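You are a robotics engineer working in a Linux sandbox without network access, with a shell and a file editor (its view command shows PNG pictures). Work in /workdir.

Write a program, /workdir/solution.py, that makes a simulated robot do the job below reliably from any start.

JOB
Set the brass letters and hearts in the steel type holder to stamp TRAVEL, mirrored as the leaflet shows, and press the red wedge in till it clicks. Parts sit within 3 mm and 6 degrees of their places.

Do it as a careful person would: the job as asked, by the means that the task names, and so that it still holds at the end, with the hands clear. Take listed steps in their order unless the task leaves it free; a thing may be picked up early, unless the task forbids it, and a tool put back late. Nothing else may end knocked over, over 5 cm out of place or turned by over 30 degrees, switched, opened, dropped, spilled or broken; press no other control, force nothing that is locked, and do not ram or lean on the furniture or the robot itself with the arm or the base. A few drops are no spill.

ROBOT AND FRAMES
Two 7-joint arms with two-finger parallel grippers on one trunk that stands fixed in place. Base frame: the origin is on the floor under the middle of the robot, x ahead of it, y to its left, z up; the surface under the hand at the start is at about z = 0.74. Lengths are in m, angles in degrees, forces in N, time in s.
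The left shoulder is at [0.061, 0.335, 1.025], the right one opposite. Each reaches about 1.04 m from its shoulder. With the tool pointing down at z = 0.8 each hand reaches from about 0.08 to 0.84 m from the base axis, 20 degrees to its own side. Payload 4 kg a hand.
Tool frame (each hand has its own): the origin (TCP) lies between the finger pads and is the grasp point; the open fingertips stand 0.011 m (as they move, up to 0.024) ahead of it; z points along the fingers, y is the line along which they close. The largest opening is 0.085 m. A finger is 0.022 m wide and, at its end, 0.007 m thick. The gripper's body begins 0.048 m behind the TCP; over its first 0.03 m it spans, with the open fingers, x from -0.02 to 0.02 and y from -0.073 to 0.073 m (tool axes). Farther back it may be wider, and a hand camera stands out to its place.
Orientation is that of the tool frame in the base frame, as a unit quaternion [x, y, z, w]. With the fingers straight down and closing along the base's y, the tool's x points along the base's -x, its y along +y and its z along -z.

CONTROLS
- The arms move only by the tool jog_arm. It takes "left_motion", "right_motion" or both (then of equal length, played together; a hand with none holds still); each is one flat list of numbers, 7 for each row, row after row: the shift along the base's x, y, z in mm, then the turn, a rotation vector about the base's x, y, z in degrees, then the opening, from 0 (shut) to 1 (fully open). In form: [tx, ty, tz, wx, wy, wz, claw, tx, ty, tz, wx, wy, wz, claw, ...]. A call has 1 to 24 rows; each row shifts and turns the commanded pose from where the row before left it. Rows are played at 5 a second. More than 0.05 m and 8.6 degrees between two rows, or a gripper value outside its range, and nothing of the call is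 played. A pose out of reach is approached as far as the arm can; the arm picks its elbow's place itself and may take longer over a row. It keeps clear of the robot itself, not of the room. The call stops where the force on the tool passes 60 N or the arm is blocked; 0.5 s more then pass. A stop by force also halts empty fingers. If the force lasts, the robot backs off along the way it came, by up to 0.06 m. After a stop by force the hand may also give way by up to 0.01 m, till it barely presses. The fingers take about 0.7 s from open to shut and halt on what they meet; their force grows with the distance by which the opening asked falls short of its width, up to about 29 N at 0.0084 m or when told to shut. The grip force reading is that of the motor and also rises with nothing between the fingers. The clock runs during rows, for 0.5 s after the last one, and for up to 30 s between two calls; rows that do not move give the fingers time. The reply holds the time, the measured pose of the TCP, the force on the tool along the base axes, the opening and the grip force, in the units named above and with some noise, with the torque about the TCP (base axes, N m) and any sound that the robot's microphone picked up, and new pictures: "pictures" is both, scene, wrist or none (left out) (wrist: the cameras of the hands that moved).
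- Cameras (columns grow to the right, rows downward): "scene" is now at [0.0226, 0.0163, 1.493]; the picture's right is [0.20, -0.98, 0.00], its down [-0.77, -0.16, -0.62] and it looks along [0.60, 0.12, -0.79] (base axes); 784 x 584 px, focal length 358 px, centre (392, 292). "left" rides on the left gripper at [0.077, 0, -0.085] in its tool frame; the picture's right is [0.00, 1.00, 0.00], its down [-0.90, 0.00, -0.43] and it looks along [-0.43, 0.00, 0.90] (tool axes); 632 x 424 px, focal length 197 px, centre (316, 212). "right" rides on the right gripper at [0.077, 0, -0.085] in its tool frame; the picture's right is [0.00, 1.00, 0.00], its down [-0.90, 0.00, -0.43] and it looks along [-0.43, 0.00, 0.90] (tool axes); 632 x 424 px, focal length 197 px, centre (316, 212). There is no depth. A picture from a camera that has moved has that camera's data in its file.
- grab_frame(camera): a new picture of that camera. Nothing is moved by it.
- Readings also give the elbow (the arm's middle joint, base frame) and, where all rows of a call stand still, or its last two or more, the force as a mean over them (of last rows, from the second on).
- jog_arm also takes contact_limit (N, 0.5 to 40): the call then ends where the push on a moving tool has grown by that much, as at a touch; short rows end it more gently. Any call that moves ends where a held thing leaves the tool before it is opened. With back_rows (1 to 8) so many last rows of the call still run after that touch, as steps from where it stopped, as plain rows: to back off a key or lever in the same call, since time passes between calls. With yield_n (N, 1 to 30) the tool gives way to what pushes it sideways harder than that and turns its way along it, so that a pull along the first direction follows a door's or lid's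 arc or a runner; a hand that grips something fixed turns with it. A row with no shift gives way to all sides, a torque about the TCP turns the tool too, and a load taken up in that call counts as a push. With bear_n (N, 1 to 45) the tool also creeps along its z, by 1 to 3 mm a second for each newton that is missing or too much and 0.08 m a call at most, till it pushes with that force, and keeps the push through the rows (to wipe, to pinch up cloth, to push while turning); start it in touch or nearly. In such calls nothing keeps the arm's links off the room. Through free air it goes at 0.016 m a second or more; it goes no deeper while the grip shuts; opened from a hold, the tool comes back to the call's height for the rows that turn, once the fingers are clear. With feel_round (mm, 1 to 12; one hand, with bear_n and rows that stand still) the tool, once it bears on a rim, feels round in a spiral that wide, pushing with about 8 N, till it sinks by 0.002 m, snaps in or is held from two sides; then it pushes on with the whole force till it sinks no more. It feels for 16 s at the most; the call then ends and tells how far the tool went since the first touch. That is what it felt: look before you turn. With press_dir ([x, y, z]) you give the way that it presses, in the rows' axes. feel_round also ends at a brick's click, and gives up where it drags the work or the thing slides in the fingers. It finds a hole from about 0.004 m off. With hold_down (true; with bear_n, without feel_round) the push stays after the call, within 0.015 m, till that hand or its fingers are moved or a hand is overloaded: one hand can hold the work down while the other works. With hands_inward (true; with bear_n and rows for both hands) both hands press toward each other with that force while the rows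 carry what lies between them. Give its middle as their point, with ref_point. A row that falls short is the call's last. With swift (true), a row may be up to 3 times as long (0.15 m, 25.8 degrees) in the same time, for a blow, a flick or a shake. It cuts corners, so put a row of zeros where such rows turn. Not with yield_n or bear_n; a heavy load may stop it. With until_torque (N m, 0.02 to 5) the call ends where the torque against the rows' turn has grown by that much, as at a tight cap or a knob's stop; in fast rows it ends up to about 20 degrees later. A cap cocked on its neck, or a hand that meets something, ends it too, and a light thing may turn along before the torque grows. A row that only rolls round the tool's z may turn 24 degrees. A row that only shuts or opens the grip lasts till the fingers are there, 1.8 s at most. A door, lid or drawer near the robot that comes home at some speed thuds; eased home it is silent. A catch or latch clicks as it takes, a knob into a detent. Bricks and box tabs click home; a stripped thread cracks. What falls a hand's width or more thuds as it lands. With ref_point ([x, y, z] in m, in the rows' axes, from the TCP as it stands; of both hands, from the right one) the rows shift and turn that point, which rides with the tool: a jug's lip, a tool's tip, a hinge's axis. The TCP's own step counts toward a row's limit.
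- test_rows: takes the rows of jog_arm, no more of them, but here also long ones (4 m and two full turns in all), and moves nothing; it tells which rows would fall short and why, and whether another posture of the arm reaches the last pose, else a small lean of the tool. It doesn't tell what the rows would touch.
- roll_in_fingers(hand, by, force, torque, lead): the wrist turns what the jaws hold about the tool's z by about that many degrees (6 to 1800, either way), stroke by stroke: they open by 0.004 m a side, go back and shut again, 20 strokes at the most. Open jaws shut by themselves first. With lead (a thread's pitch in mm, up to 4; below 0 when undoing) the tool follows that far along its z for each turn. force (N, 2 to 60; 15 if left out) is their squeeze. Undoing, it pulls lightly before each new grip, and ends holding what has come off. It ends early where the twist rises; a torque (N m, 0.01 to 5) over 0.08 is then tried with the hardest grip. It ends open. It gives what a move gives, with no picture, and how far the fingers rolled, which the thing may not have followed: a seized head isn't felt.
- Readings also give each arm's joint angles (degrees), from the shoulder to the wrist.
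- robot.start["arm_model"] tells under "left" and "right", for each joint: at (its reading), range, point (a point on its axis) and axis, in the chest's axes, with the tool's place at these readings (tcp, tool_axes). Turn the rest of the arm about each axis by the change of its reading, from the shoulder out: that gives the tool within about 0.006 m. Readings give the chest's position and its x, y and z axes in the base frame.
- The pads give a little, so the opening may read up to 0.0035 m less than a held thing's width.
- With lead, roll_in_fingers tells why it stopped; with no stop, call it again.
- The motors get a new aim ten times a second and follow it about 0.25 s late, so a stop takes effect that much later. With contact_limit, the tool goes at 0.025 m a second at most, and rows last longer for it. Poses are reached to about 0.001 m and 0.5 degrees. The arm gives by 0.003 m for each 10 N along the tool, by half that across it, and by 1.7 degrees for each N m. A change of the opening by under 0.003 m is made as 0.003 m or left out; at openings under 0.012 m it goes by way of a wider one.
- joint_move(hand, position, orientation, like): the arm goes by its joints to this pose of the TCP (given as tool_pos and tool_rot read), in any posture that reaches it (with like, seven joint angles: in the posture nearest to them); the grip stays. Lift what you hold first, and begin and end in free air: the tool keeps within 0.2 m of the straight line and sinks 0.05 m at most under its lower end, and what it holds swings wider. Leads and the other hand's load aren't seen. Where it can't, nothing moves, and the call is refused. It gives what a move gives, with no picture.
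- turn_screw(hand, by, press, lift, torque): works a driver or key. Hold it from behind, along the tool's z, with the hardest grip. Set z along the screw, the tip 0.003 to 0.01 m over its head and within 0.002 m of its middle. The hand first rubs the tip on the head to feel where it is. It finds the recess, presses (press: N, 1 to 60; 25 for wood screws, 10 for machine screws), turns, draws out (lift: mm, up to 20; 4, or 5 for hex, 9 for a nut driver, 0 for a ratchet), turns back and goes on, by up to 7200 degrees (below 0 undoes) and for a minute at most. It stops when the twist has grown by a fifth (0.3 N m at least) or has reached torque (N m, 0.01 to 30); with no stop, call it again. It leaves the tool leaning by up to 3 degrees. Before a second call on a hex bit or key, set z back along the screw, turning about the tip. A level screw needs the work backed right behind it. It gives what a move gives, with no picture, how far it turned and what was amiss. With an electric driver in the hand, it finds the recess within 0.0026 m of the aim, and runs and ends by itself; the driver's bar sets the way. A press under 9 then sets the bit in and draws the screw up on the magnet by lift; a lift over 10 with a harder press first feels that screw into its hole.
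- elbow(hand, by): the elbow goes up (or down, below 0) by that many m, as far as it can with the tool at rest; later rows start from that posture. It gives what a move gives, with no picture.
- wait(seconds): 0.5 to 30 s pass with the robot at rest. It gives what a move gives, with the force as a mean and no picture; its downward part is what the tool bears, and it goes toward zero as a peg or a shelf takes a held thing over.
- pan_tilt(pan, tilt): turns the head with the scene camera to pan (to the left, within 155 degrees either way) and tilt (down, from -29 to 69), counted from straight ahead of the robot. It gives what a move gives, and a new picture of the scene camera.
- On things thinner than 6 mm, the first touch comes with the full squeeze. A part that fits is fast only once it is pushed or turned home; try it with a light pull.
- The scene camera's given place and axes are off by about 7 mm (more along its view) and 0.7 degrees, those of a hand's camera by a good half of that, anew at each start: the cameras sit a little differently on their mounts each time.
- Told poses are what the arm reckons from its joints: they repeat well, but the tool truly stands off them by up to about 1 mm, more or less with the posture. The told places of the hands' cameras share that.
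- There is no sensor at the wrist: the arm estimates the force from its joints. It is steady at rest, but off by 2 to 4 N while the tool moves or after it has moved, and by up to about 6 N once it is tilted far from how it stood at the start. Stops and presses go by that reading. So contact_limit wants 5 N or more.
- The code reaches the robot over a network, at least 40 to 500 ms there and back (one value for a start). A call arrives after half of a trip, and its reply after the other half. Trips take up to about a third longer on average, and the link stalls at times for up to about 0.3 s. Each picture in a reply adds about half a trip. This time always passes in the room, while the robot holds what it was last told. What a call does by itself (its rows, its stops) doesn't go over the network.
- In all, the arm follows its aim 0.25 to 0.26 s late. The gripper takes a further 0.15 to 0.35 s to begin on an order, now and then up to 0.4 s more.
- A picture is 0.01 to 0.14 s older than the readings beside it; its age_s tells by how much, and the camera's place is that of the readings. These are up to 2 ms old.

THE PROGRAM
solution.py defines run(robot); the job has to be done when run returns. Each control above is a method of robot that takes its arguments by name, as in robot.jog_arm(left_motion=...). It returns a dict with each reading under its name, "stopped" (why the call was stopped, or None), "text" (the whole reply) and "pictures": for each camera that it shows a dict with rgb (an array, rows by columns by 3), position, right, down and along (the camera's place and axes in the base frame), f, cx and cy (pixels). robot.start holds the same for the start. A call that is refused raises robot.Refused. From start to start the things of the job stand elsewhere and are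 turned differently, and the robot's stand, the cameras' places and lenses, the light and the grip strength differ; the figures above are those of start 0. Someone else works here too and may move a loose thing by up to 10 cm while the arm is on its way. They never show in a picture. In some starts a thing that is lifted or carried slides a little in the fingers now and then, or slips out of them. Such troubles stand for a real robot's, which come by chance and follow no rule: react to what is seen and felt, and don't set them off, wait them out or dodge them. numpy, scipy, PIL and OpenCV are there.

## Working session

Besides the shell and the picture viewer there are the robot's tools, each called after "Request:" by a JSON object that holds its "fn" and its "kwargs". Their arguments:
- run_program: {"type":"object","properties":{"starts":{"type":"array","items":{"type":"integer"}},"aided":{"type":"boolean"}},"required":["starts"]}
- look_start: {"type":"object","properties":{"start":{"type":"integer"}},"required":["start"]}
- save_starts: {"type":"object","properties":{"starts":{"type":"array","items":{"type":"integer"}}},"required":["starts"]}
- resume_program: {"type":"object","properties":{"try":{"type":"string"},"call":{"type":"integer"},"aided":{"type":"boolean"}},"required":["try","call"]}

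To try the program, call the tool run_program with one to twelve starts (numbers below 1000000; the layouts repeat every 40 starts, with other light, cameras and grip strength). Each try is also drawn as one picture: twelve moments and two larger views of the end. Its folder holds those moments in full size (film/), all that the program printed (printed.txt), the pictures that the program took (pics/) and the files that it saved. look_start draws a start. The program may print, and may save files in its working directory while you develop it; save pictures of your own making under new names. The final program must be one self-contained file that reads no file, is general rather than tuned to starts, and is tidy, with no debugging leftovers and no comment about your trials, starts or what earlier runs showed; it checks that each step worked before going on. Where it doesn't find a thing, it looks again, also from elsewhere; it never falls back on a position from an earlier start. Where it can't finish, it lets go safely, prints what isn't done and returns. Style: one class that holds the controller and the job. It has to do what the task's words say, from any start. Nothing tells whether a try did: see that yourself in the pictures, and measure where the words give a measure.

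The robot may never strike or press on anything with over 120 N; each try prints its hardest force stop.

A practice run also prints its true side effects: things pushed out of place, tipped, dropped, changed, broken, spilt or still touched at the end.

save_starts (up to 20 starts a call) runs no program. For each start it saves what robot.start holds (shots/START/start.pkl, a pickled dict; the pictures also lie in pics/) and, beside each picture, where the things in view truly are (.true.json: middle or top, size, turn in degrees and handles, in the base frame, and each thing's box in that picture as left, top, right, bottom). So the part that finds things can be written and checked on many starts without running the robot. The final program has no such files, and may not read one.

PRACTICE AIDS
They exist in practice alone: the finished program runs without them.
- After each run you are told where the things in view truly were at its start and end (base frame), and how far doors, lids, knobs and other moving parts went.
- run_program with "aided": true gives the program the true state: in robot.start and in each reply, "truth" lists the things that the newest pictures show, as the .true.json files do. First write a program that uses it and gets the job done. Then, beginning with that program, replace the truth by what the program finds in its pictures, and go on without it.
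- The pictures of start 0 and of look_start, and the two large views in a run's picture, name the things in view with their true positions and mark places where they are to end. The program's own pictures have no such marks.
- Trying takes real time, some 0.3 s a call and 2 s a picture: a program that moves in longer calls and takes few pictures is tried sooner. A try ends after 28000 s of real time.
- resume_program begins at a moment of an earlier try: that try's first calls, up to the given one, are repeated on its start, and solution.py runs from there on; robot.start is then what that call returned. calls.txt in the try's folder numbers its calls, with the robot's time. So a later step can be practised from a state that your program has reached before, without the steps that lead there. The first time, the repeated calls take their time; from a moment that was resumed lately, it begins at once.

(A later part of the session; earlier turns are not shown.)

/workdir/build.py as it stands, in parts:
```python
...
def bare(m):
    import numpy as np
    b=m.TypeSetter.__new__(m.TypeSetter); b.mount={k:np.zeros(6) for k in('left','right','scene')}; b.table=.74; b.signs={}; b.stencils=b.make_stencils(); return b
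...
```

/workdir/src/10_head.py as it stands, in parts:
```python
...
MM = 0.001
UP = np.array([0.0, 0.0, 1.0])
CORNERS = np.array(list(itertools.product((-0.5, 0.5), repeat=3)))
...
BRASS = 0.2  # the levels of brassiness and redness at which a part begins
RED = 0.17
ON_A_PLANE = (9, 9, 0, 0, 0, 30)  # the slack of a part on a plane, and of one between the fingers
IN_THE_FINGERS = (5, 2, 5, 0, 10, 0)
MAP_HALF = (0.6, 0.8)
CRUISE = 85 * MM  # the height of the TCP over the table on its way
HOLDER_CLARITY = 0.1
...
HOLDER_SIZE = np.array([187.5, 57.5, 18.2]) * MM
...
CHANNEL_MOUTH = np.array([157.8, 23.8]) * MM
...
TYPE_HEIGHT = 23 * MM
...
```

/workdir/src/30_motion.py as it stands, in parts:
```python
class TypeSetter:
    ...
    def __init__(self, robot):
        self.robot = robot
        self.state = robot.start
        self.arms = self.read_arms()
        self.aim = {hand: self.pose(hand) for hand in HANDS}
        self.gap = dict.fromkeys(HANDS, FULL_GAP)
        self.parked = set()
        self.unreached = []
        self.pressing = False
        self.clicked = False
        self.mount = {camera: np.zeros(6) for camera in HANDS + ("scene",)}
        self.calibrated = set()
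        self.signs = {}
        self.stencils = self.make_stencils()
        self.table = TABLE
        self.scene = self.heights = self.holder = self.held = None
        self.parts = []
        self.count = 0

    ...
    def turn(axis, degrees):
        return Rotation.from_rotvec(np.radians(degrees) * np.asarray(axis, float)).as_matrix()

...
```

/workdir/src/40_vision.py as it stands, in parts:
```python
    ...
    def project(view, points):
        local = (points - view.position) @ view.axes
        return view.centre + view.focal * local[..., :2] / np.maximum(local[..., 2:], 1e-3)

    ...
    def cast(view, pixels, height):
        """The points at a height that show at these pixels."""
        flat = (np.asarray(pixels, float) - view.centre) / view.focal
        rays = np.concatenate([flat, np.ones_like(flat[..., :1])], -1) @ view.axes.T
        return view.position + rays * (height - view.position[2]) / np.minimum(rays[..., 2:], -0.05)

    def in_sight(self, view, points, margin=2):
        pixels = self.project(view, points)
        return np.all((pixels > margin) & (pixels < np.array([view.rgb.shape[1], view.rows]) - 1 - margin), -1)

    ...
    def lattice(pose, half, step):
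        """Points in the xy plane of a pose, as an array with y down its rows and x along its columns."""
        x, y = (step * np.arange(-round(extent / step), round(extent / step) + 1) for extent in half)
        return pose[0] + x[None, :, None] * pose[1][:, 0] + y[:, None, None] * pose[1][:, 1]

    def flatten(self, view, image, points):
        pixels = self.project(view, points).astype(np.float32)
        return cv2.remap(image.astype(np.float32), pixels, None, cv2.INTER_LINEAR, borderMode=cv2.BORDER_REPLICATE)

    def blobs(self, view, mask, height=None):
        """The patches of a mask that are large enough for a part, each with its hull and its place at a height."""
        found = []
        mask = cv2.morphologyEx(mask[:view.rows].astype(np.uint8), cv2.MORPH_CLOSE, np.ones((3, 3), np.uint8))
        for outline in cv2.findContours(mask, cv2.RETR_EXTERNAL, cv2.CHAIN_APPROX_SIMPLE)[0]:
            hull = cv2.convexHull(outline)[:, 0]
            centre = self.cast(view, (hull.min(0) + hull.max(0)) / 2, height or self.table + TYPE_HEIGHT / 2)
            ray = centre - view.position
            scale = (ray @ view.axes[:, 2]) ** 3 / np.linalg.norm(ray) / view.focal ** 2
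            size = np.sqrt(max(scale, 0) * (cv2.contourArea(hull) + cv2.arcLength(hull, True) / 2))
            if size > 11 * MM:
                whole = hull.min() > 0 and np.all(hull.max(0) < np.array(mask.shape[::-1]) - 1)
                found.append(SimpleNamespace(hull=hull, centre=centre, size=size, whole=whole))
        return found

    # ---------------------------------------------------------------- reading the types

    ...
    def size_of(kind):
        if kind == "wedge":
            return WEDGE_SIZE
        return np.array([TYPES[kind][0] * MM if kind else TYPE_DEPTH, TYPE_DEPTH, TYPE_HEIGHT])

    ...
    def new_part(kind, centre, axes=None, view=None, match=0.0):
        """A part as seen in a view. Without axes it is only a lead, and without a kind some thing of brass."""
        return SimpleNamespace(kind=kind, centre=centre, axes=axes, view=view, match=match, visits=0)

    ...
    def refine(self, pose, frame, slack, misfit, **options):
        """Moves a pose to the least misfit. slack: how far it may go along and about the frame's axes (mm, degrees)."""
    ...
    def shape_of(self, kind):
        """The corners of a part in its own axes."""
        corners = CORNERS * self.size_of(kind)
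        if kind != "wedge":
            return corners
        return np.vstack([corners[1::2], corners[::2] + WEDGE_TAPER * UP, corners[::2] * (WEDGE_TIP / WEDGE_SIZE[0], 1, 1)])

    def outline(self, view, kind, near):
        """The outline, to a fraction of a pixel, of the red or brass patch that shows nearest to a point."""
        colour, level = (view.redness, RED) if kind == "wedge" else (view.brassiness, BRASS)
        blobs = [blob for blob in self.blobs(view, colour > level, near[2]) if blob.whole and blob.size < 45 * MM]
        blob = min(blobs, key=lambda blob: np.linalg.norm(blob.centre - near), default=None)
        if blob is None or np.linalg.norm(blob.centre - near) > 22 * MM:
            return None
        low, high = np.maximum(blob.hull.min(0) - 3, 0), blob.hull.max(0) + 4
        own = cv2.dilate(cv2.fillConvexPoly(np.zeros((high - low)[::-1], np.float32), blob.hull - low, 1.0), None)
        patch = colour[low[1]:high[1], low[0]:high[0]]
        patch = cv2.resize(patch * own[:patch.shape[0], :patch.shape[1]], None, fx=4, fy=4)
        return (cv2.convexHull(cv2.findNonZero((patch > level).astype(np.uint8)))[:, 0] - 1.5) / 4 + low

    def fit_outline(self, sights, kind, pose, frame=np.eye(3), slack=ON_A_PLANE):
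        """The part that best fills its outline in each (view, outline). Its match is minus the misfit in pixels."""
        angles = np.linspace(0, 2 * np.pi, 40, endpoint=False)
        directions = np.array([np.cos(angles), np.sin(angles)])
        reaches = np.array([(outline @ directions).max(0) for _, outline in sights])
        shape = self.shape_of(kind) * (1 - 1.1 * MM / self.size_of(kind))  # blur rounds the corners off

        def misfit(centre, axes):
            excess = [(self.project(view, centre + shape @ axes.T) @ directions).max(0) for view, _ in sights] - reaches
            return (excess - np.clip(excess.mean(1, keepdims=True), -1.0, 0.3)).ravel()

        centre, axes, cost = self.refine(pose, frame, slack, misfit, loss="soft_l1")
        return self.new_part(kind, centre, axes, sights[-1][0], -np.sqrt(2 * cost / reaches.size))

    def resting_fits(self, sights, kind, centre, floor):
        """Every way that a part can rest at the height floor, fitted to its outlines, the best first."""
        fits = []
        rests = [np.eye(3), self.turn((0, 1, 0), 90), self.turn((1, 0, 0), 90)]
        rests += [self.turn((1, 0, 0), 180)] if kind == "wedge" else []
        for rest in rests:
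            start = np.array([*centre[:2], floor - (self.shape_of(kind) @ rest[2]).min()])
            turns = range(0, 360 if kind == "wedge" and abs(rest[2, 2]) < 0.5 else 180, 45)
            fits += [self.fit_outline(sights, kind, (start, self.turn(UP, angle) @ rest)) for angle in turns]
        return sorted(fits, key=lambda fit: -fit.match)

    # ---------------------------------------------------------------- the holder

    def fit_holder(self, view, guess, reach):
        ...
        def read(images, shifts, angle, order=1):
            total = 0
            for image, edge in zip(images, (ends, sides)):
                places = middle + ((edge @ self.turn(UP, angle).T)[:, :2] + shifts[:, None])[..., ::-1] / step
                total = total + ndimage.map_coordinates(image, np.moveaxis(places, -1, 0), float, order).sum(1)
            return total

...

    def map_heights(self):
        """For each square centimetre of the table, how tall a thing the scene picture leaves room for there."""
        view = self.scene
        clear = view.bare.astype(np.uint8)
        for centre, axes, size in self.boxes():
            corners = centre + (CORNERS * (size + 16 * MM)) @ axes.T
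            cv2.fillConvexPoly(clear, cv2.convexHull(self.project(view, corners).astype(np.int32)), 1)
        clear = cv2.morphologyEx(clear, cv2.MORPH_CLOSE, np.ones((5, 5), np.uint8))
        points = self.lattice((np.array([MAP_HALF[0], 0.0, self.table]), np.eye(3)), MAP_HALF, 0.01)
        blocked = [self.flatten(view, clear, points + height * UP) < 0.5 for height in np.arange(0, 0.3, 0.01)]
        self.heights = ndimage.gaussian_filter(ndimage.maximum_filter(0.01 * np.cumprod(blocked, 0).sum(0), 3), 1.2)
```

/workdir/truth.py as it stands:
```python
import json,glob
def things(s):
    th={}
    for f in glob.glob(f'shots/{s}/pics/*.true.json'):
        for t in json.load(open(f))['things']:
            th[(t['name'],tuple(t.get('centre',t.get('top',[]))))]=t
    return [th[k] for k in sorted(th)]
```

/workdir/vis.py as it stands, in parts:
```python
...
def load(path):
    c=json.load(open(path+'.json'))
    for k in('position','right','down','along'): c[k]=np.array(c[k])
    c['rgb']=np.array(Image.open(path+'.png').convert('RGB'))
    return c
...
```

```bash
cd /workdir; cat src/60_job.py; cat dev.py; cat build.py; cat sv.py; cut -c1-200 src/20_types.py | head -30
```

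```text
    # ---------------------------------------------------------------- handling

    def holding(self):
        return abs(self.state[f"{self.held.hand}_finger_gap"] - self.held.width) < 3.5 * MM

    def take(self, grip):
        """Picks a part up. Tells whether the hand has it."""
        hand, (position, axes) = grip.hand, grip.pose
        above = (position + 26 * MM * UP, axes)
        if not self.travel(hand, above, gap=grip.opening):
            return False
        self.settle(hand, above)
        if self.shift(hand, (position[2] - self.pose(hand)[0][2]) * UP, step=5 * MM, contact_limit=8):
            self.settle(hand, grip.pose)
            self.play(hand, [], gap=0.0, rest=2)
            self.held = grip
            self.parts = [part for part in self.parts if part is not grip.part]
            grip.seat = self.relative((self.pose(hand)[0], axes), (grip.part.centre, grip.part.axes))
            grip.seat[0][1] = 0.0
            if self.holding() and self.shift(hand, 30 * MM * UP, step=10 * MM) and self.holding():
                return True
        self.let_go(hand, grip)
        return False

    def let_go(self, hand, grip):
        """Opens the fingers, draws them up, and leaves a lead to the part that was in them."""
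        if self.held:
            centre = self.compose(self.pose(hand), grip.seat)[0]
            centre[2] = self.table + TYPE_HEIGHT / 2
            self.parts.append(self.new_part("wedge" if grip.part.kind == "wedge" else None, centre, view=grip.part.view))
        self.held = None
        self.play(hand, [], gap=min(grip.opening, grip.width + 9 * MM), rest=1)
        self.shift(hand, 28 * MM * UP, step=10 * MM)

    def put_down(self, goal):
        """Sets the held part on the table at a pose."""
        grip = self.held
        position, axes = self.tool_for(grip.seat, goal)
        if self.travel(grip.hand, (position + 12 * MM * UP, axes)) and self.holding():
            self.shift(grip.hand, -14 * MM * UP, step=2 * MM, contact_limit=6)
        self.let_go(grip.hand, grip)

    def seat_in(self, view):
        """How the held part sits in the fingers, going by a picture, or None if it can't be made out."""
        grip = self.held
        tool = self.pose(grip.hand)
        centre, axes = self.compose(tool, grip.seat)
        view.rows = len(view.rgb)
        if grip.part.kind == "wedge":
            outline = self.outline(view, "wedge", centre)
            seen = outline is not None and self.fit_outline([(view, outline)], "wedge", (centre, axes), tool[1],
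                                                            IN_THE_FINGERS)
            clear = seen and seen.match > -1.5
        else:
            seen = self.fit_face(view, grip.part.kind, (centre + axes[:, 2] * TYPE_HEIGHT / 2, axes), tool[1],
                                 IN_THE_FINGERS)
            clear = seen.match > 0.75
        view.rows = FREE_ROWS
        return self.relative(tool, (seen.centre, seen.axes)) if clear else None

    def insert(self):
        """Brings the held part to its place in the channel."""
        grip, hand = self.held, self.held.hand
        place = self.place_of(self.count)
        end = np.sign(place[0][0]) * HOLDER_SIZE[0] / 2
        stretch = np.array([(end * share, side * HOLDER_SIZE[1] / 2, HOLDER_SIZE[2])
                            for share in (1.05, -0.25) for side in (-1, 1)])
        near = self.tool_for(grip.seat, self.compose(self.holder, place))
        eyes = [(self.holder[0] + self.holder[1] @ (along, 0, height), (height - 0.17) / 0.02)
                for along in np.arange(-0.2, 0.2, 0.01) for height in (0.15, 0.17, 0.19, 0.21)
                if height - (near[1] @ CAMERA_MOUNT)[2] > CRUISE - 8 * MM]
        view = self.look(hand, self.holder[0] + stretch @ self.holder[1].T, eyes, near, turning=False)
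        if not self.holding():
            return self.let_go(hand, grip)
        if view is None:
            return self.set_aside()
        seat = self.seat_in(view)
        self.report("seat", seat)
        pose, clarity = self.fit_holder(view, self.holder, 7 * MM)
        self.report("holder", (pose, clarity))
        if clarity < HOLDER_CLARITY:
            return self.set_aside()
        self.move_holder(pose)
        self.lower_in(place)

    def lower_in(self, place):
        grip, hand = self.held, self.held.hand
        forward = self.holder[1][:, 0]
        wedge = grip.part.kind == "wedge"
        lead = 0.5 * MM if wedge else 3 * MM
        position, axes = self.tool_for(grip.seat, self.compose(self.holder, place))
        above = (position + lead * forward + 27 * MM * UP, axes)
        if not (self.travel(hand, above) and self.holding()):
            return self.set_aside()
        self.settle(hand, above)
        self.shift(hand, (position[2] - 0.3 * MM - self.pose(hand)[0][2]) * UP, step=3 * MM, contact_limit=8)
        self.report("down", position)
        if self.pose(hand)[0][2] > position[2] + (5 * MM if wedge else 3 * MM):
            self.shift(hand, 30 * MM * UP, step=10 * MM)
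            return self.set_aside()
        if not wedge:
            left = (position - 0.8 * MM * forward - self.pose(hand)[0]) @ forward
            self.shift(hand, left * forward + 0.3 * MM * UP, step=MM, rest=1)
            self.report("slid", position)
        self.let_go(hand, grip)

    def set_aside(self):
        """Puts the held part down on a free spot, to be taken afresh."""
        grip = self.held
        if not self.holding():
            return self.let_go(grip.hand, grip)
        axes = self.compose(self.pose(grip.hand), grip.seat)[1]
        spot = self.free_spots(self.pose(grip.hand)[0])[0]
        self.put_down((spot - UP * (self.shape_of(grip.part.kind) @ axes[2]).min(), axes))

    def press_wedge(self, hand):
        """Presses the wedge down with the shut fingertips till it clicks."""
        place = self.compose(self.holder, self.place_of(len(LINE)))
        tip = place[0] + 5 * MM * self.holder[1][:, 0] + UP * (WEDGE_SIZE[2] / 2 + 12 * MM)
        options = []
        for other, sign, tilt in itertools.product(self.calibrated, (1, -1), (0, 5, -5, 10, -10)):
            closing = sign * self.holder[1][:, 1]
            axes = self.turn(closing, tilt) @ np.array([np.cross(closing, -UP), closing, -UP]).T
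            pose = (tip - SHUT_REACH * axes[:, 2], axes)
            cost = self.strain(other, pose) + self.intrusion(pose) + abs(tilt) / 3 + (other != hand)
            options.append((cost + self.angle_between(axes, self.aim[other][1]) / 180, other, pose))
        _, hand, above = min(options, key=lambda option: option[0])
        if not self.travel(hand, above, gap=0.0):
            return
        self.settle(hand, above)
        self.shift(hand, -16 * MM * UP, step=2 * MM, contact_limit=6)
        self.pressing = True
        for _ in range(20):
            if self.clicked or self.force(hand)[2] > 53 or not self.shift(hand, -2.5 * MM * UP, rest=2):
                break
            self.report("press", above[0])
        self.move(hand, above, step=8 * MM)
        self.pressing = False

    # ---------------------------------------------------------------- the job

    def advance(self):
        """Makes one move with the part that is next in turn."""
        part = self.find(self.wanted())
        plan = self.plan(part)
        if plan is None:
            raise Unfinished(f"no hand can take the {part.kind}")
        part = self.confirm(part, plan)
        plan = part and self.plan(part, [plan.hand])
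        self.report("plan", plan)
        if not plan or not self.take(plan):
            return
        if plan.goal:
            self.put_down(plan.goal)
            return
        self.clicked = False
        self.insert()
        view = self.read_line(plan.hand)
        self.report("line", view)
        if part.kind == "wedge":
            place = self.compose(self.holder, self.place_of(len(LINE)))
            if self.shows(view, self.new_part("wedge", place[0] + UP * WEDGE_SIZE[2] / 2)):
                self.press_wedge(plan.hand)
                self.report("line", self.read_line(plan.hand))

    def report(self, what, value):
        pass

    def run(self):
        try:
            view = self.find_holder()
            self.feel_table(view.camera)
            self.read_line(self.ready(view.camera))
            for _ in range(40):
                self.advance()
                if self.clicked and self.count == len(LINE):
                    print("TRAVEL is set, and the wedge has clicked.")
                    break
        except (Unfinished, self.robot.Refused) as trouble:
            print(f"Not finished: {trouble}.")
        for hand in HANDS:
            self.park(hand)


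def run(robot):
    TypeSetter(robot).run()


import pickle,time,traceback
class Dev(TypeSetter):
    def __init__(s,robot):
        s.log=open('log.txt','w'); s.views=[]; s.truth=[]; s.t0=time.process_time()
        super().__init__(robot)
    def say(s,*a):
        print('%6.1f'%s.state['time_s'],*a,file=s.log,flush=True)
    def snapshot(s,camera):
        r=s.robot.grab_frame(camera=camera); s.truth=r.get('truth',[])
        v=s.develop(camera,r['pictures'][camera]); v.n=len(s.views)
        s.views.append(dict(camera=camera,pic=r['pictures'][camera],truth=s.truth,mount=s.mount[camera].copy(),pose=None if camera=='scene' else s.pose(camera),held=s.held and (s.held.part.kind,s.held.seat),holder=s.holder,count=s.count))
        import inspect
        s.say('  pic',v.n,camera,[f.function for f in inspect.stack()[1:6] if f.function not in('look','run','advance')])
        return v
    def play(s,hand,poses,gap=None,rest=0,**o):
        poses=list(poses); ok=super().play(hand,poses,gap,rest,**o)
        t=s.state['text']; heard=t[t.index('heard'):][:40].split('\n')[0] if 'heard' in t else ''
        if (not ok and 'contact_limit' not in o) or heard or (s.state['stopped'] and 'contact_limit' not in o): s.say('  !! play',hand,ok,s.state['stopped'],heard,poses and np.round((s.pose(hand)[0]-poses[-1][0])/MM,1),s.state[hand+'_joint angles'],s.state[hand+'_finger_gap'])
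        return ok
    def true(s,kind,c):
        T=[t for t in s.truth if {'heart':'brass heart','wedge':'locking wedge','holder':'steel type holder'}.get(kind,'letter %s type'%kind.lower())==t['name']]
        return min(T,key=lambda t:np.linalg.norm(c-t['centre'])) if T else None
    def err(s,p):
        t=s.true(p.kind,p.centre)
        return '' if not t else ('err',np.round((p.centre-t['centre'])/MM,1).tolist(),round(s.wrap(s.heading(p.axes[:,0])-t['yaw']),1),'tilt',t['tilt'])
    def solve_mount(s,hand,sights):
        r=super().solve_mount(hand,sights); s.say('mount',hand,r,len(sights),s.mount[hand].round(2)); return r
    def feel_table(s,hand):
        super().feel_table(hand); s.say('table',s.table,round(s.pose(hand)[0][2]-.03-SHUT_REACH,4))
    def fit_holder(s,view,guess,reach):
        p,q=super().fit_holder(view,guess,reach); t=s.true('holder',p[0]); d=s.relative(guess,p)
        s.say('  holder q %.3f'%q,'moved',(d[0][:2]/MM).round(1),round(s.heading(d[1][:,0]),1),t and ('err',(((p[0]-.0385*p[1][:,0]-t['centre'])@p[1])[:2]/MM).round(1).tolist(),round(s.wrap(s.heading(p[1][:,0])-t['yaw']),1)) or ''); return p,q
    def judge_wedge(s,fits,sights):
        r=super().judge_wedge(fits,sights); b=fits[0]; riv=next(f for f in fits if abs(f.axes[:,0]@b.axes[:,0])<.7 or f.axes[:,2]@b.axes[:,2]<.7)
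        s.say('  wedge',len(sights),b.axes[:,2].round(2),round(b.match,2),riv.axes[:,2].round(1),round(riv.match,2),bool(r)); return r
    def set_aside(s):
        s.say('!! ASIDE'); super().set_aside()
    def take(s,g):
        r=super().take(g)
        if not r: s.say('!! TAKE FAILED',s.state['stopped'],s.state[g.hand+'_finger_gap'])
        return r
    def report(s,what,v):
        h=s.held and s.held.hand
        if what=='plan':
            if not v: return s.say('!! no plan/confirm')
            y,l=s.yaw_and_lean(v.pose[1]); s.say('PLAN',v.part.kind,v.hand,'goal' if v.goal else 'insert',v.part.centre.round(3),'cost %.1f yaw %.0f lean %.0f open %.0f'%(v.cost,y,np.linalg.norm(l),v.opening/MM),'match %.2f'%v.part.match,s.err(v.part),'cpu %.0f'%(time.process_time()-s.t0))
        elif what=='seat': s.say('  seat',None if v is None else (((v[0]-s.held.seat[0])/MM).round(1),s.rotation_vector(v[1]@s.held.seat[1].T).round(1)))
        elif what in('down','slid'): s.say('  '+what,((s.pose(h)[0]-v)@s.holder[1]/MM).round(1),s.force(h),s.state['stopped'] and 'STOP')
        elif what=='press':
            h=[k for k in HANDS if k not in s.parked][0]; s.say('  press',((s.pose(h)[0]-v)@s.holder[1]/MM).round(1),s.force(h),s.clicked)
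        elif what=='line': s.say('LINE',s.count,' '.join('%s(%.1f,%.1f,%.0f)'%(p.kind,(c[0]-s.place_of(min(i,8))[0][0])/MM,c[1]/MM,s.heading(a[:,0])) for i,(p,c,a) in enumerate(s.in_line())))
def run(robot):
    d=Dev(robot)
    try: d.run()
    except Exception: print(traceback.format_exc()[-900:]); d.say(traceback.format_exc())
    pickle.dump(d.views,open('views.pkl','wb'))
    print('pics',len(d.views),'cpu',round(time.process_time()-d.t0))
import glob,sys
def source(): return ''.join(open(f).read() for f in sorted(glob.glob('/workdir/src/*.py')))
def module():
    import types; m=types.ModuleType('sol'); s=source(); open('/workdir/tmp/sol.py','w').write(s); exec(compile(s,'/workdir/tmp/sol.py','exec'),m.__dict__); return m
def bare(m):
    import numpy as np
    b=m.TypeSetter.__new__(m.TypeSetter); b.mount={k:np.zeros(6) for k in('left','right','scene')}; b.table=.74; b.signs={}; b.stencils=b.make_stencils(); return b
if __name__=='__main__':
    s=source()
    for f in sys.argv[1:]: s+=open(f).read()
    open('/workdir/solution.py','w').write(s); compile(s,'s','exec'); print(len(s.splitlines()),'lines')
# sv.py run crop|full ids...   : montage of logged views
import sys,pickle,numpy as np,cv2
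from PIL import Image
V=pickle.load(open(f'runs/{sys.argv[1]}/views.pkl','rb')); ims=[]
for i in map(int,sys.argv[3:]):
    a=V[i]['pic']['rgb']
    if sys.argv[2]=='crop': a=cv2.resize(np.clip(a[205:315,266:366][::-1,::-1]*1.4,0,255).astype(np.uint8),None,fx=3.5,fy=3.5,interpolation=cv2.INTER_CUBIC)
    elif V[i]['camera']=='scene': a=a[80:504,76:708]
    else: a=a[::-1,::-1]
    a=a.copy(); cv2.putText(a,str(i),(4,18),0,.6,(255,0,255),2); ims.append(a)
c=min(len(ims),5 if sys.argv[2]=='crop' else 2 if len(ims)<5 else 3)
while len(ims)%c: ims.append(ims[0]*0)
Image.fromarray(np.vstack([np.hstack(ims[i:i+c]) for i in range(0,len(ims),c)])).save('tmp/a.png')

# Each type: its width in mm, and the outlines of its mirrored sign in tenths of a mm from the middle of its face.
TYPES = {
    "heart": (15.3, "-46,52 -58,42 -62,32 -62,12 -50,-6 0,-54 54,0 62,14 62,32 50,48 34,54 14,50 0,34 -22,54"),
    "L": (16.7, "-12,81 -16,75 -14,69 8,65 14,58 12,-62 4,-67 -18,-67 -36,-62 -48,-46 -54,-26 -66,-22 -70,-25 "
                "-66,-78 -64,-81 66,-81 70,-71 46,-63 42,-57 42,56 48,65 66,68 68,78 66,81"),
    "E": (16.6, "-54,80 -59,40 -55,32 -45,34 -37,55 -25,65 15,66 13,7 -8,7 -18,16 -26,35 -35,33 -35,-32 -23,-32 "
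                "-21,-19 -13,-8 13,-6 16,-53 14,-63 6,-68 -29,-66 -37,-62 -47,-49 -55,-26 -67,-23 -69,-33 -65,-78 "
                "-60,-81 66,-80 69,-77 66,-69 49,-65 42,-57 41,38 44,63 65,68 68,78 65,81"),
    "V": (20.3, "-86,80 -88,72 -72,64 -60,54 -6,-78 -2,-82 6,-80 14,-68 66,60 72,66 84,68 88,78 84,82 16,82 12,78 "
                "16,68 30,66 34,58 0,-26 -8,-36 -42,52 -36,64 -18,70 -18,78 -22,82"),
    "A": (20.2, "-4,81 -64,-58 -72,-65 -84,-66 -86,-77 -82,-80 -18,-80 -16,-70 -34,-61 -32,-49 -24,-28 18,-26 34,-28 "
                "40,-46 40,-58 32,-65 18,-69 20,-80 82,-81 86,-70 68,-62 56,-48 10,71 2,81 / 4,38 12,30 26,-12 "
                "24,-14 -16,-11"),
    "R": (18.3, "-38,70 -52,52 -52,30 -48,18 -24,-2 -32,-6 -40,-16 -54,-58 -60,-62 -74,-58 -78,-68 -60,-80 -36,-78 "
                "-24,-62 -18,-26 -12,-14 2,-6 22,-6 26,-10 24,-56 8,-68 8,-76 32,-78 76,-78 78,-68 74,-64 60,-62 "
                "52,-56 52,54 58,66 74,68 78,78 -12,80 / 22,68 26,66 26,8 2,6 -12,12 -20,18 -24,30 -20,56 -12,64 "
                "-2,68"),
    "T": (16.2, "-62,80 -67,46 -65,24 -53,26 -43,54 -34,62 -22,68 -13,64 -14,-56 -20,-64 -42,-68 -45,-78 -34,-82 "
                "41,-80 44,-78 41,-68 20,-66 13,-58 12,64 14,68 27,66 38,60 51,38 54,24 62,22 67,26 63,78 53,82"),
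    "F": (15.6, "-58,80 -64,36 -56,32 -48,36 -42,54 -34,62 -20,68 6,68 10,64 10,8 8,4 -16,6 -30,34 -38,32 -40,28 "
                "-40,-34 -36,-40 -28,-38 -26,-24 -16,-12 -10,-8 10,-10 10,-60 0,-66 -18,-68 -20,-78 -16,-82 62,-80 "
                "64,-74 60,-68 42,-66 38,-58 36,56 42,64 62,70 64,78 58,82"),
    "K": (19.6, "-76,80 -78,71 -56,59 -14,8 -32,-7 -60,-55 -66,-63 -80,-68 -84,-77 -80,-80 -18,-81 -14,-71 -28,-67 "
                "-32,-61 -10,-22 4,-8 26,-5 30,-7 30,-56 24,-65 10,-71 10,-78 12,-81 82,-81 84,-73 80,-68 66,-67 "
                "58,-60 56,52 62,64 80,67 84,77 80,81 10,78 12,68 20,67 30,60 30,10 20,7 2,13 -30,50 -30,62 -16,69 "
                "-18,81"),
    "P": (15.9, "-46,71 -57,59 -63,41 -66,37 -66,30 -55,0 -32,-16 10,-20 13,-24 13,-59 4,-65 -11,-65 -15,-77 -10,-81 "
                "63,-79 65,-69 46,-63 42,-55 40,28 44,61 63,67 65,77 59,81 -19,81 / -11,67 2,67 13,63 15,2 11,-4 "
                "-13,-4 -23,0 -32,16 -36,26 -32,49 -25,61"),
```

```bash
cd /workdir; ls runs; cat runs/013_start43/log.txt | cut -c1-220; ls runs/013_start43; cat runs/013_start43/printed.txt | head -40
```

```text
002_start1
004_start1
005_start1
006_start1
007_start1
008_start1
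009_start1
010_start1
011_start1
011_start43
012_start43
012_start52
013_start43
   6.1   pic 0 scene ['survey', 'find_holder', '<module>']
  11.4   pic 1 right ['view_holder', 'find_holder']
  11.4   holder q 0.112 moved [-7.  19.6] 4.9 ('err', [-5.8, 4.2], np.float64(-0.1))
  20.1 table 0.74 0.7401
  22.7   pic 2 right ['look_at', 'calibrate', 'ready']
  31.9   pic 3 right ['look_at', 'calibrate', 'ready']
  36.2   pic 4 right ['look_at', 'calibrate', 'ready']
  40.6   pic 5 right ['look_at', 'calibrate', 'ready']
  40.6 mount right True 7 [-0.37 -6.14  7.56 -0.28  0.04 -0.04]
  45.5   pic 6 right ['view_holder', 'read_line']
  45.5   holder q 0.163 moved [ 5.7 -3.4] 0.3 ('err', [-0.1, 0.7], np.float64(0.1))
  50.9   pic 7 right ['look_at', 'confirm']
  50.9 PLAN heart right insert [ 0.609 -0.232  0.752] cost 0.0 yaw -108 lean 0 open 35 match 0.98 ('err', [0.5, -0.4, -0.5], np.float64(0.0), 'tilt', 0) cpu 4
  66.0   pic 8 right ['insert']
  66.0   seat (array([0.4, 1. , 1.1]), array([ 0. ,  0.8, -0. ]))
  66.0   holder q 0.169 moved [-0.2  0.5] 0.2 ('err', [-0.3, 1.1], np.float64(0.3))
  75.1   down [ 3.2 -0.4  0.1] [ 0.8 -1.   0.2] None
  77.1   slid [-0.3 -0.9  0. ] [ 0.5 -2.  -0.5] None
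  84.2   pic 9 right ['view_holder', 'read_line']
  84.2   holder q 0.168 moved [-0.8 -0.3] 0.0 ('err', [-1.0, 0.8], np.float64(0.3))
  84.2 LINE 1 heart(0.9,-0.0,0)
  94.2   pic 10 left ['look_at', 'calibrate', 'ready', 'confirm']
  98.7   pic 11 left ['look_at', 'calibrate', 'ready', 'confirm']
 103.3   pic 12 left ['look_at', 'calibrate', 'ready', 'confirm']
 107.3   pic 13 left ['look_at', 'calibrate', 'ready', 'confirm']
 107.3 mount left True 14 [ 2.49 -1.29  5.51  0.07  0.07 -0.08]
 117.0   pic 14 left ['look_at', 'confirm']
 117.0 PLAN L left insert [0.62  0.151 0.752] cost 0.0 yaw 124 lean 0 open 35 match 0.99 ('err', [0.2, -0.2, -0.5], np.float64(-0.8), 'tilt', 0) cpu 8
 134.3   pic 15 left ['insert']
 134.3   seat (array([-2.7, -0.9,  4.2]), array([-0. , -7.2,  0. ]))
 134.3   holder q 0.151 moved [ 1.  -1.5] -0.7 ('err', [-0.0, -0.2], np.float64(-0.4))
 139.8   down [3.5 0.1 2.6] [-0.5  1.4  6.4] None
 141.9   slid [0.4 0.5 2.9] [-0.4 -1.6  5.5] None
 149.3   pic 16 left ['view_holder', 'read_line']
 149.3   holder q 0.184 moved [0.3 0.4] -0.6 ('err', [0.3, 0.6], np.float64(-1.0))
 149.3 LINE 2 heart(-0.5,-0.6,0) L(0.5,-0.3,-1)
 154.0   pic 17 left ['look_at', 'confirm']
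 154.0 PLAN E left insert [ 0.461 -0.14   0.752] cost 0.0 yaw -89 lean 0 open 35 match 0.98 ('err', [-0.4, -0.5, -0.5], np.float64(-1.3), 'tilt', 0) cpu 9
 172.5   pic 18 left ['insert']
 172.5   seat (array([-1.9, -0.9,  1.1]), array([-0., -5.,  0.]))
 172.5   holder q 0.153 moved [-0.5 -0.5] 0.6 ('err', [-0.2, -0.4], np.float64(-0.4))
 177.8   down [2.9 0.3 0.1] [1.4 1.4 1.4] None
 179.6   slid [-0.   0.4  0. ] [1.3 0.1 1.4] None
 186.7   pic 19 left ['view_holder', 'read_line']
 186.7   holder q 0.184 moved [0.8 0.2] -0.0 ('err', [0.5, -0.1], np.float64(-0.4))
 186.7 LINE 3 heart(-0.7,0.3,0) L(-0.5,0.4,-1) E(-0.5,-0.0,-1)
 191.5   pic 20 left ['look_at', 'confirm']
 191.5 PLAN V left insert [0.653 0.235 0.752] cost 0.3 yaw -95 lean 0 open 35 match 0.99 ('err', [-0.0, 0.2, -0.5], np.float64(-0.8), 'tilt', 0) cpu 10
 205.7   pic 21 left ['insert']
 205.7   seat (array([-2.2, -1. ,  2.7]), array([ 0. , -2.8, -0. ]))
 205.7   holder q 0.154 moved [-0.7 -0.3] -0.0 ('err', [-0.2, -0.4], np.float64(-0.4))
 214.7   down [2.8 0.4 0.4] [4.5 0.7 1.7] None
 216.6   slid [-0.1  0.   0.5] [ 4.4 -0.2 -0.9] None
 223.4   pic 22 left ['view_holder', 'read_line']
 223.4   holder q 0.179 moved [0.3 0.2] -0.1 ('err', [0.1, -0.1], np.float64(-0.5))
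 223.4 LINE 4 heart(-0.4,0.2,0) L(-0.4,0.4,-0) E(-0.4,-0.1,-1) V(-0.5,-0.3,-0)
 226.8   pic 23 left ['look_at', 'find']
 231.8   pic 24 left ['look_at', 'confirm']
 231.8 PLAN A left insert [0.672 0.003 0.752] cost 0.2 yaw 68 lean 0 open 35 match 0.98 ('err', [-0.0, 0.0, -0.5], np.float64(0.2), 'tilt', 0) cpu 12
 250.5   !! play left False stopped in row 20 (left hand): the held thing left the tool; the commanded pose is now the measured one  [30.3 33.2  0. ] [40.8, 61.6, 8.7, 45.3, -8.0, 73.5, -69.9] 0.0
 253.2   pic 25 left ['insert']
 260.8   pic 26 left ['view_holder', 'read_line']
 260.8   holder q 0.179 moved [0.3 0.7] -0.1 ('err', [0.4, 0.6], np.float64(-0.6))
 260.8 LINE 4 heart(-0.7,-0.0,0) L(-0.6,0.1,-1) E(-0.6,-0.3,-1) V(-0.7,-0.5,-0)
 270.2   pic 27 right ['look_at', 'find']
 273.1   pic 28 right ['look_at', 'find']
 287.9   pic 29 left ['look_at', 'find']
 297.7   pic 30 left ['look_at', 'find']
 305.1   pic 31 right ['look_at', 'find']
 308.9   pic 32 right ['look_at', 'find']
 316.4   pic 33 scene ['survey', 'find']
 320.7   pic 34 right ['look_at', 'inspect', 'find']
 323.6   pic 35 right ['look_at', 'find']
 336.4   pic 36 left ['look_at', 'find']
 344.9   pic 37 right ['look_at', 'find']
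 355.9   pic 38 right ['look_at', 'find']
 364.6   pic 39 scene ['survey', 'find']
 369.8   pic 40 right ['look_at', 'inspect', 'find']
 372.8   pic 41 right ['look_at', 'find']
 379.1   pic 42 right ['look_at', 'find']
 384.8   pic 43 right ['look_at', 'find']
 389.8   !! play right False None  [-3.4  3.2  4.2] [-41.6, 81.5, -90.5, 45.9, 84.0, 96.2, 175.4] 0.04
 392.6   pic 44 right ['look_at', 'find']
 395.3   pic 45 right ['look_at', 'find']
 398.1   pic 46 right ['look_at', 'find']
 400.6   pic 47 right ['look_at', 'inspect', 'find']
 405.0   pic 48 right ['look_at', 'inspect', 'find']
 408.5   pic 49 right ['look_at', 'inspect', 'find']
 411.1   pic 50 right ['look_at', 'inspect', 'find']
 415.1   pic 51 right ['look_at', 'inspect', 'find']
 418.3   pic 52 right ['look_at', 'find']
 420.8   pic 53 right ['look_at', 'inspect', 'find']
 430.0   pic 54 right ['look_at', 'inspect', 'find']
 437.5   pic 55 right ['look_at', 'inspect', 'find']
 445.4   pic 56 right ['look_at', 'inspect', 'find']
 448.0   pic 57 right ['look_at', 'inspect', 'find']
 453.3   pic 58 right ['look_at', 'find']
 456.5   pic 59 right ['look_at', 'inspect', 'find']
 459.9   pic 60 right ['look_at', 'inspect', 'find']
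 468.3   pic 61 right ['look_at', 'inspect', 'find']
 472.3   pic 62 right ['look_at', 'inspect', 'find']
 477.9   pic 63 right ['look_at', 'inspect', 'find']
 482.9   pic 64 right ['look_at', 'find']
 489.4   pic 65 right ['look_at', 'find']
 506.3   pic 66 scene ['survey', 'find']
 511.4   pic 67 right ['look_at', 'inspect', 'find']
 514.4   pic 68 right ['look_at', 'find']
 520.8   pic 69 right ['look_at', 'find']
 525.7   pic 70 right ['look_at', 'find']
 530.8   pic 71 right ['look_at', 'find']
 540.4   pic 72 right ['look_at', 'find']
calls.txt
film
film.png
log.txt
pics
printed.txt
solution.py
views.pkl
Not finished: the A was not found.
pics 73 cpu 21
```

View /workdir/start0/pics/000_scene.png

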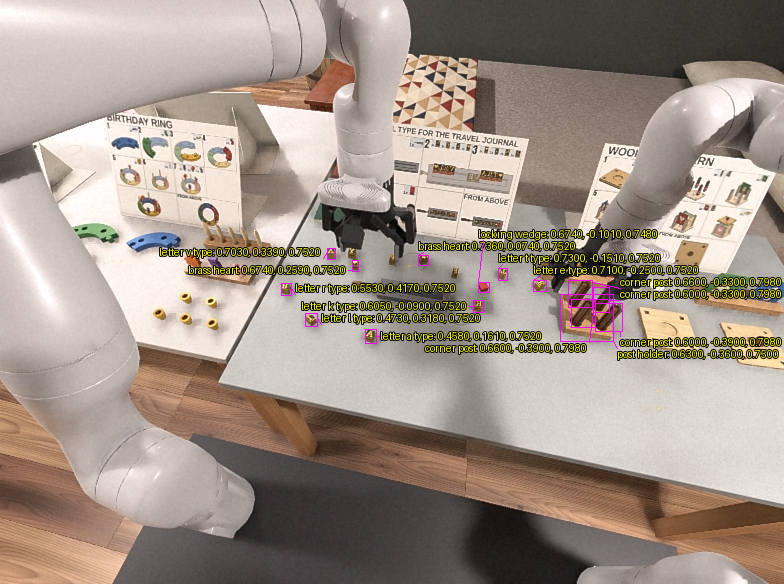

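```bash
cd /workdir; cp -r src tmp/src_v1; python - <<'EOF'
import re
def sub(f,a,b,n=1):
    s=open(f).read(); assert s.count(a)>=1,(f,a); open(f,'w').write(s.replace(a,b,n))
def between(f,a,b,new):
    s=open(f).read(); i=s.index(a); j=s.index(b,i) if b else len(s); open(f,'w').write(s[:i]+new+s[j:])
H,M,V,P,J=['src/%s.py'%n for n in('10_head','30_motion','40_vision','50_plan','60_job')]
sub(H,'''ON_A_PLANE = (9, 9, 0, 0, 0, 30)  # the slack of a part on a plane, and of one between the fingers
IN_THE_FINGERS = (5, 2, 5, 0, 10, 0)
MAP_HALF = (0.6, 0.8)
''','''ON_A_PLANE = (9, 9, 0, 0, 0, 30)  # the slack of a part that rests on a plane, and of one that may lean
ANY_WAY = (9, 9, 9, 30, 30, 30)
RAYS = np.array([(np.cos(angle), np.sin(angle)) for angle in np.radians(np.arange(0, 360, 9))])
MAP_HALF = (0.6, 0.8)
''')
sub(M,'''        self.scene = self.heights = self.holder = self.held = None
        self.parts = []
''','''        self.scene = self.bounds = self.heights = self.holder = self.held = None
        self.parts = []
        self.last_seen = {}
''')
between(V,'    def blobs(self','    # ---------------------------------------------------------------- reading','''    def paint(self, view, mask, box, value=1):
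        centre, axes, size = box
        corners = self.project(view, centre + (CORNERS * size) @ axes.T)
        cv2.fillConvexPoly(mask, cv2.convexHull(np.round(corners).astype(np.int32)), value)

    def covered(self, view):
        """The mask of what the known parts fill in a picture."""
        mask = np.zeros(view.shade.shape, np.uint8)
        margin = (10 if view.camera == "scene" else 2) * MM
        for part in self.parts:
            if part.axes is not None and self.in_sight(view, part.centre, -40):
                self.paint(view, mask, (part.centre, part.axes, self.size_of(part.kind) + margin))
        return mask

    def blobs(self, view, mask, height=None):
        """The patches of a mask, large enough for a part, that no known part explains; each with its place."""
        found = []
        kernel = np.ones((3, 3), np.uint8)
        mask = cv2.morphologyEx(mask.astype(np.uint8), cv2.MORPH_CLOSE, kernel) & ~self.covered(view)
        mask = cv2.morphologyEx(mask[:view.rows], cv2.MORPH_OPEN, kernel)
        for outline in cv2.findContours(mask, cv2.RETR_EXTERNAL, cv2.CHAIN_APPROX_SIMPLE)[0]:
            hull = cv2.convexHull(outline)[:, 0]
            centre = self.cast(view, (hull.min(0) + hull.max(0)) / 2, height or self.table + TYPE_HEIGHT / 2)
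            ray = centre - view.position
            scale = (ray @ view.axes[:, 2]) ** 3 / np.linalg.norm(ray) / view.focal ** 2
            size = np.sqrt(max(scale, 0) * (cv2.contourArea(hull) + cv2.arcLength(hull, True) / 2))
            if size > 11 * MM:
                whole = hull.min() > 0 and np.all(hull.max(0) < np.array(mask.shape[::-1]) - 1)
                found.append(SimpleNamespace(hull=hull, centre=centre, size=size, whole=whole))
        return found

''')
between(V,'    def outline(self','    def resting_fits','''    def outline(self, view, kind, near):
        """How far the unexplained red or brass patch nearest to a point reaches each way, and what may hide it."""
        colour, level = (view.redness, RED) if kind == "wedge" else (view.brassiness, BRASS)
        blobs = [blob for blob in self.blobs(view, colour > level, near[2]) if blob.whole and blob.size < 45 * MM]
        blob = min(blobs, key=lambda blob: np.linalg.norm(blob.centre - near), default=None)
        if blob is None or np.linalg.norm(blob.centre - near) > 26 * MM:
            return None
        covered = self.covered(view)
        own = cv2.dilate(cv2.fillConvexPoly(np.zeros_like(covered), blob.hull, 1), None) & ~covered
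        low, high = np.maximum(blob.hull.min(0) - 3, 0), blob.hull.max(0) + 4
        patch = cv2.resize((colour * own)[low[1]:high[1], low[0]:high[0]], None, fx=4, fy=4)
        hull = (cv2.convexHull(cv2.findNonZero((patch > level).astype(np.uint8)))[:, 0] - 1.5) / 4 + low
        rim = np.zeros_like(covered)
        for box in self.holder_boxes():
            self.paint(view, rim, (box[0] + UP * box[2][2] / 2, box[1], box[2] * (1, 1, 0)))
        mouth = np.append(CHANNEL_MOUTH - 3 * MM, 0)
        self.paint(view, rim, (self.holder[0] + UP * HOLDER_SIZE[2], self.holder[1], mouth), 0)
        return SimpleNamespace(view=view, reach=(hull @ RAYS.T).max(0), hides=np.array([covered, covered | rim]))

    def fit_outline(self, outlines, kind, pose, slack=ON_A_PLANE):
        """The part that best fills its outlines. Its match is minus the misfit in pixels."""
        shape = self.shape_of(kind) * (1 - 1.1 * MM / self.size_of(kind))  # blur rounds the corners off

        def misfit(centre, axes):
            corners = centre + shape @ axes.T
            low = (corners[:, 2] < self.table + HOLDER_SIZE[2] - 2 * MM).astype(int)
            errors = []
            for outline in outlines:
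                pixels = self.project(outline.view, corners)
                columns, rows = np.clip(pixels + 0.5, 0, np.array(outline.hides.shape[:0:-1]) - 1).astype(int).T
                reach = pixels @ RAYS.T
                shown = outline.hides[low, rows, columns][reach.argmax(0)] == 0
                excess = reach.max(0) - outline.reach
                excess -= np.clip(excess @ shown / max(shown.sum(), 1), -1.0, 0.3)
                errors.append(np.where(shown | (excess < 0), excess, 0.1 * excess))
            return np.concatenate(errors)

        centre, axes, cost = self.refine(pose, np.eye(3), slack, misfit, loss="soft_l1")
        return self.new_part(kind, centre, axes, outlines[-1].view, -np.sqrt(2 * cost / len(RAYS) / len(outlines)))

''')
between(V,'    def resting_fits','    # ---------------------------------------------------------------- the holder','''    def lying_fits(self, outlines, kind, centre):
        """The ways that a part can lie, fitted to its outlines, the best first: flat on the table, if that fits."""
        fits = []
        rests = [np.eye(3), self.turn((0, 1, 0), 90), self.turn((1, 0, 0), 90)]
        rests += [self.turn((1, 0, 0), 180)] if kind == "wedge" else []
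        for rest in rests:
            start = np.array([*centre[:2], self.table - (self.shape_of(kind) @ rest[2]).min()])
            turns = range(0, 360 if kind == "wedge" and abs(rest[2, 2]) < 0.5 else 180, 45)
            fits += [self.fit_outline(outlines, kind, (start, self.turn(UP, angle) @ rest)) for angle in turns]
        flat = max(fit.match for fit in fits)
        if len(outlines) > 1 and flat < -0.6:
            free = [self.fit_outline(outlines, kind, (fit.centre, fit.axes), ANY_WAY) for fit in fits]
            fits = free if max(fit.match for fit in free) > 0.7 * flat else fits
        return sorted(fits, key=lambda fit: -fit.match)

''')
between(V,'    def map_heights',None,'''    def bound_heights(self):
        """For each square centimetre of the table, how tall a thing the scene picture leaves room for there."""
        clear = cv2.morphologyEx(self.scene.bare.astype(np.uint8), cv2.MORPH_CLOSE, np.ones((5, 5), np.uint8))
        blocked = np.array([self.flatten(self.scene, clear, self.ground() + height * UP) < 0.5
                            for height in np.arange(0, 0.3, 0.01)])
        before_table = np.cumprod(blocked[0], 1) * (self.ground()[..., 0] < 0.42)
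        self.bounds = 0.01 * np.cumprod(blocked, 0).sum(0) * (1 - before_table)
        self.map_heights()

    def ground(self):
        return self.lattice((np.array([MAP_HALF[0], 0.0, self.table]), np.eye(3)), MAP_HALF, 0.01)

    def map_heights(self):
        """Takes the places of the holder and the known parts out of the bounds, and widens what is left."""
        known = [self.box_of(part) for part in self.parts if part.axes is not None]
        for box in known + self.holder_boxes():
            self.bounds[self.beyond(self.ground(), box) < 18 * MM] = 0
        self.heights = ndimage.gaussian_filter(ndimage.maximum_filter(self.bounds, 3), 0.8)

    def height_at(self, points, heights=None):
        cells = np.array([points[..., 1] + MAP_HALF[1], points[..., 0]]) / 0.01
        return ndimage.map_coordinates(self.heights if heights is None else heights, cells, order=1)
''')
EOF
cat t11.py | head -40; python - <<'EOF'
import pickle
V=pickle.load(open('/workdir/runs/013_start43/views.pkl','rb'))
for t in V[33]['truth']: print({k:t[k] for k in t if k!='box'})
EOF
```

```text
import build,pickle,numpy as np,time,cv2
from PIL import Image
from truth import things
m=build.module(); b=build.bare(m)
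ims=[]
for s in range(40):
    st=pickle.load(open(f'shots/{s}/start.pkl','rb')); v=b.scene=b.develop('scene',st['pictures']['scene'])
    t0=time.time(); bare=v.bare=b.bare_table(v); L=b.spot_parts(v); Hs=b.spot_holders(L); dt=time.time()-t0
    T=things(s); H=[t for t in T if 'steel' in t['name']]
    P=[t for t in T if 'letter' in t['name'] or t['name'] in('brass heart','locking wedge')]
    miss=[t['name'][-6:] for t in P if min(np.linalg.norm(l.centre-t['centre']) for l in L)>.035]
    print(s,Hs[0][0][:2].round(2),round(b.heading(Hs[0][1][:,0])),len(L),miss or '',end=' | ')
    pts=b.lattice((np.array([.62,0,.74]),b.turn(m.UP,-90)),(.6,.36),.003)[::-1]
    im=np.clip(b.flatten(v,v.rgb,pts),0,255); im[b.flatten(v,bare,pts)<.5]*=[1,.75,1]; im=im.astype(np.uint8).copy()
    px=lambda p:(int(200-p[1]/.003),int(120-(p[0]-.62)/.003))
    for l in L: cv2.circle(im,px(l.centre),8,(255,0,0) if l.kind else (0,0,255))
    cv2.line(im,px(Hs[0][0]),px(Hs[0][0]+.09*Hs[0][1][:,0]),(0,255,0)); ims.append(cv2.resize(im,None,fx=.7,fy=.7,interpolation=cv2.INTER_AREA))
Image.fromarray(np.vstack([np.hstack(ims[i:i+7]) for i in range(5,40,7)])).save('tmp/a.png')
{'name': 'brass heart', 'centre': [0.514, 0.336, 0.752], 'size': [0.015, 0.022, 0.023], 'yaw': 115.0, 'tilt': 0, 'foot_top_z': [0.74, 0.763]}
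{'name': 'letter l type', 'centre': [0.56, 0.035, 0.76], 'size': [0.017, 0.022, 0.023], 'yaw': -90.0, 'tilt': 0, 'foot_top_z': [0.748, 0.771]}
{'name': 'letter e type', 'centre': [0.56, 0.018, 0.76], 'size': [0.017, 0.022, 0.023], 'yaw': -90.0, 'tilt': 0, 'foot_top_z': [0.748, 0.771]}
{'name': 'letter v type', 'centre': [0.56, 0.0, 0.76], 'size': [0.02, 0.022, 0.023], 'yaw': -90.0, 'tilt': 0, 'foot_top_z': [0.748, 0.771]}
{'name': 'letter a type', 'centre': [0.661, -0.101, 0.751], 'size': [0.02, 0.022, 0.023], 'yaw': -96.0, 'tilt': 90, 'foot_top_z': [0.74, 0.762]}
{'name': 'letter r type', 'centre': [0.623, 0.052, 0.752], 'size': [0.018, 0.022, 0.023], 'yaw': 179.0, 'tilt': 0, 'foot_top_z': [0.74, 0.763]}
{'name': 'letter t type', 'centre': [0.494, -0.31, 0.752], 'size': [0.016, 0.022, 0.023], 'yaw': 93.0, 'tilt': 0, 'foot_top_z': [0.74, 0.763]}
{'name': 'brass heart', 'centre': [0.56, 0.051, 0.76], 'size': [0.015, 0.022, 0.023], 'yaw': -90.0, 'tilt': 0, 'foot_top_z': [0.748, 0.771]}
{'name': 'locking wedge', 'centre': [0.609, 0.231, 0.748], 'size': [0.016, 0.022, 0.021], 'yaw': -173.0, 'tilt': 90, 'foot_top_z': [0.74, 0.756]}
{'name': 'brass candle cup', 'centre': [0.355, 0.518, 0.752], 'size': [0.025, 0.025, 0.025], 'yaw': 180.0, 'tilt': 0, 'foot_top_z': [0.74, 0.765]}
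{'name': 'brass candle cup', 'centre': [0.355, 0.59, 0.752], 'size': [0.025, 0.025, 0.025], 'yaw': 180.0, 'tilt': 0, 'foot_top_z': [0.74, 0.765]}
{'name': 'brass candle cup', 'centre': [0.355, 0.446, 0.752], 'size': [0.025, 0.025, 0.025], 'yaw': 180.0, 'tilt': 0, 'foot_top_z': [0.74, 0.765]}
{'name': 'brass candle cup', 'centre': [0.415, 0.554, 0.752], 'size': [0.025, 0.025, 0.025], 'yaw': 180.0, 'tilt': 0, 'foot_top_z': [0.74, 0.765]}
{'name': 'brass candle cup', 'centre': [0.415, 0.482, 0.752], 'size': [0.025, 0.025, 0.025], 'yaw': 180.0, 'tilt': 0, 'foot_top_z': [0.74, 0.765]}
{'name': 'five figure', 'centre': [0.52, 0.518, 0.776], 'size': [0.025, 0.022, 0.062], 'yaw': -90.0, 'tilt': 0, 'foot_top_z': [0.745, 0.807]}
{'name': 'corner post', 'centre': [0.55, -0.49, 0.798], 'size': [0.018, 0.018, 0.106], 'yaw': -90.0, 'tilt': 0, 'foot_top_z': [0.745, 0.851]}
```

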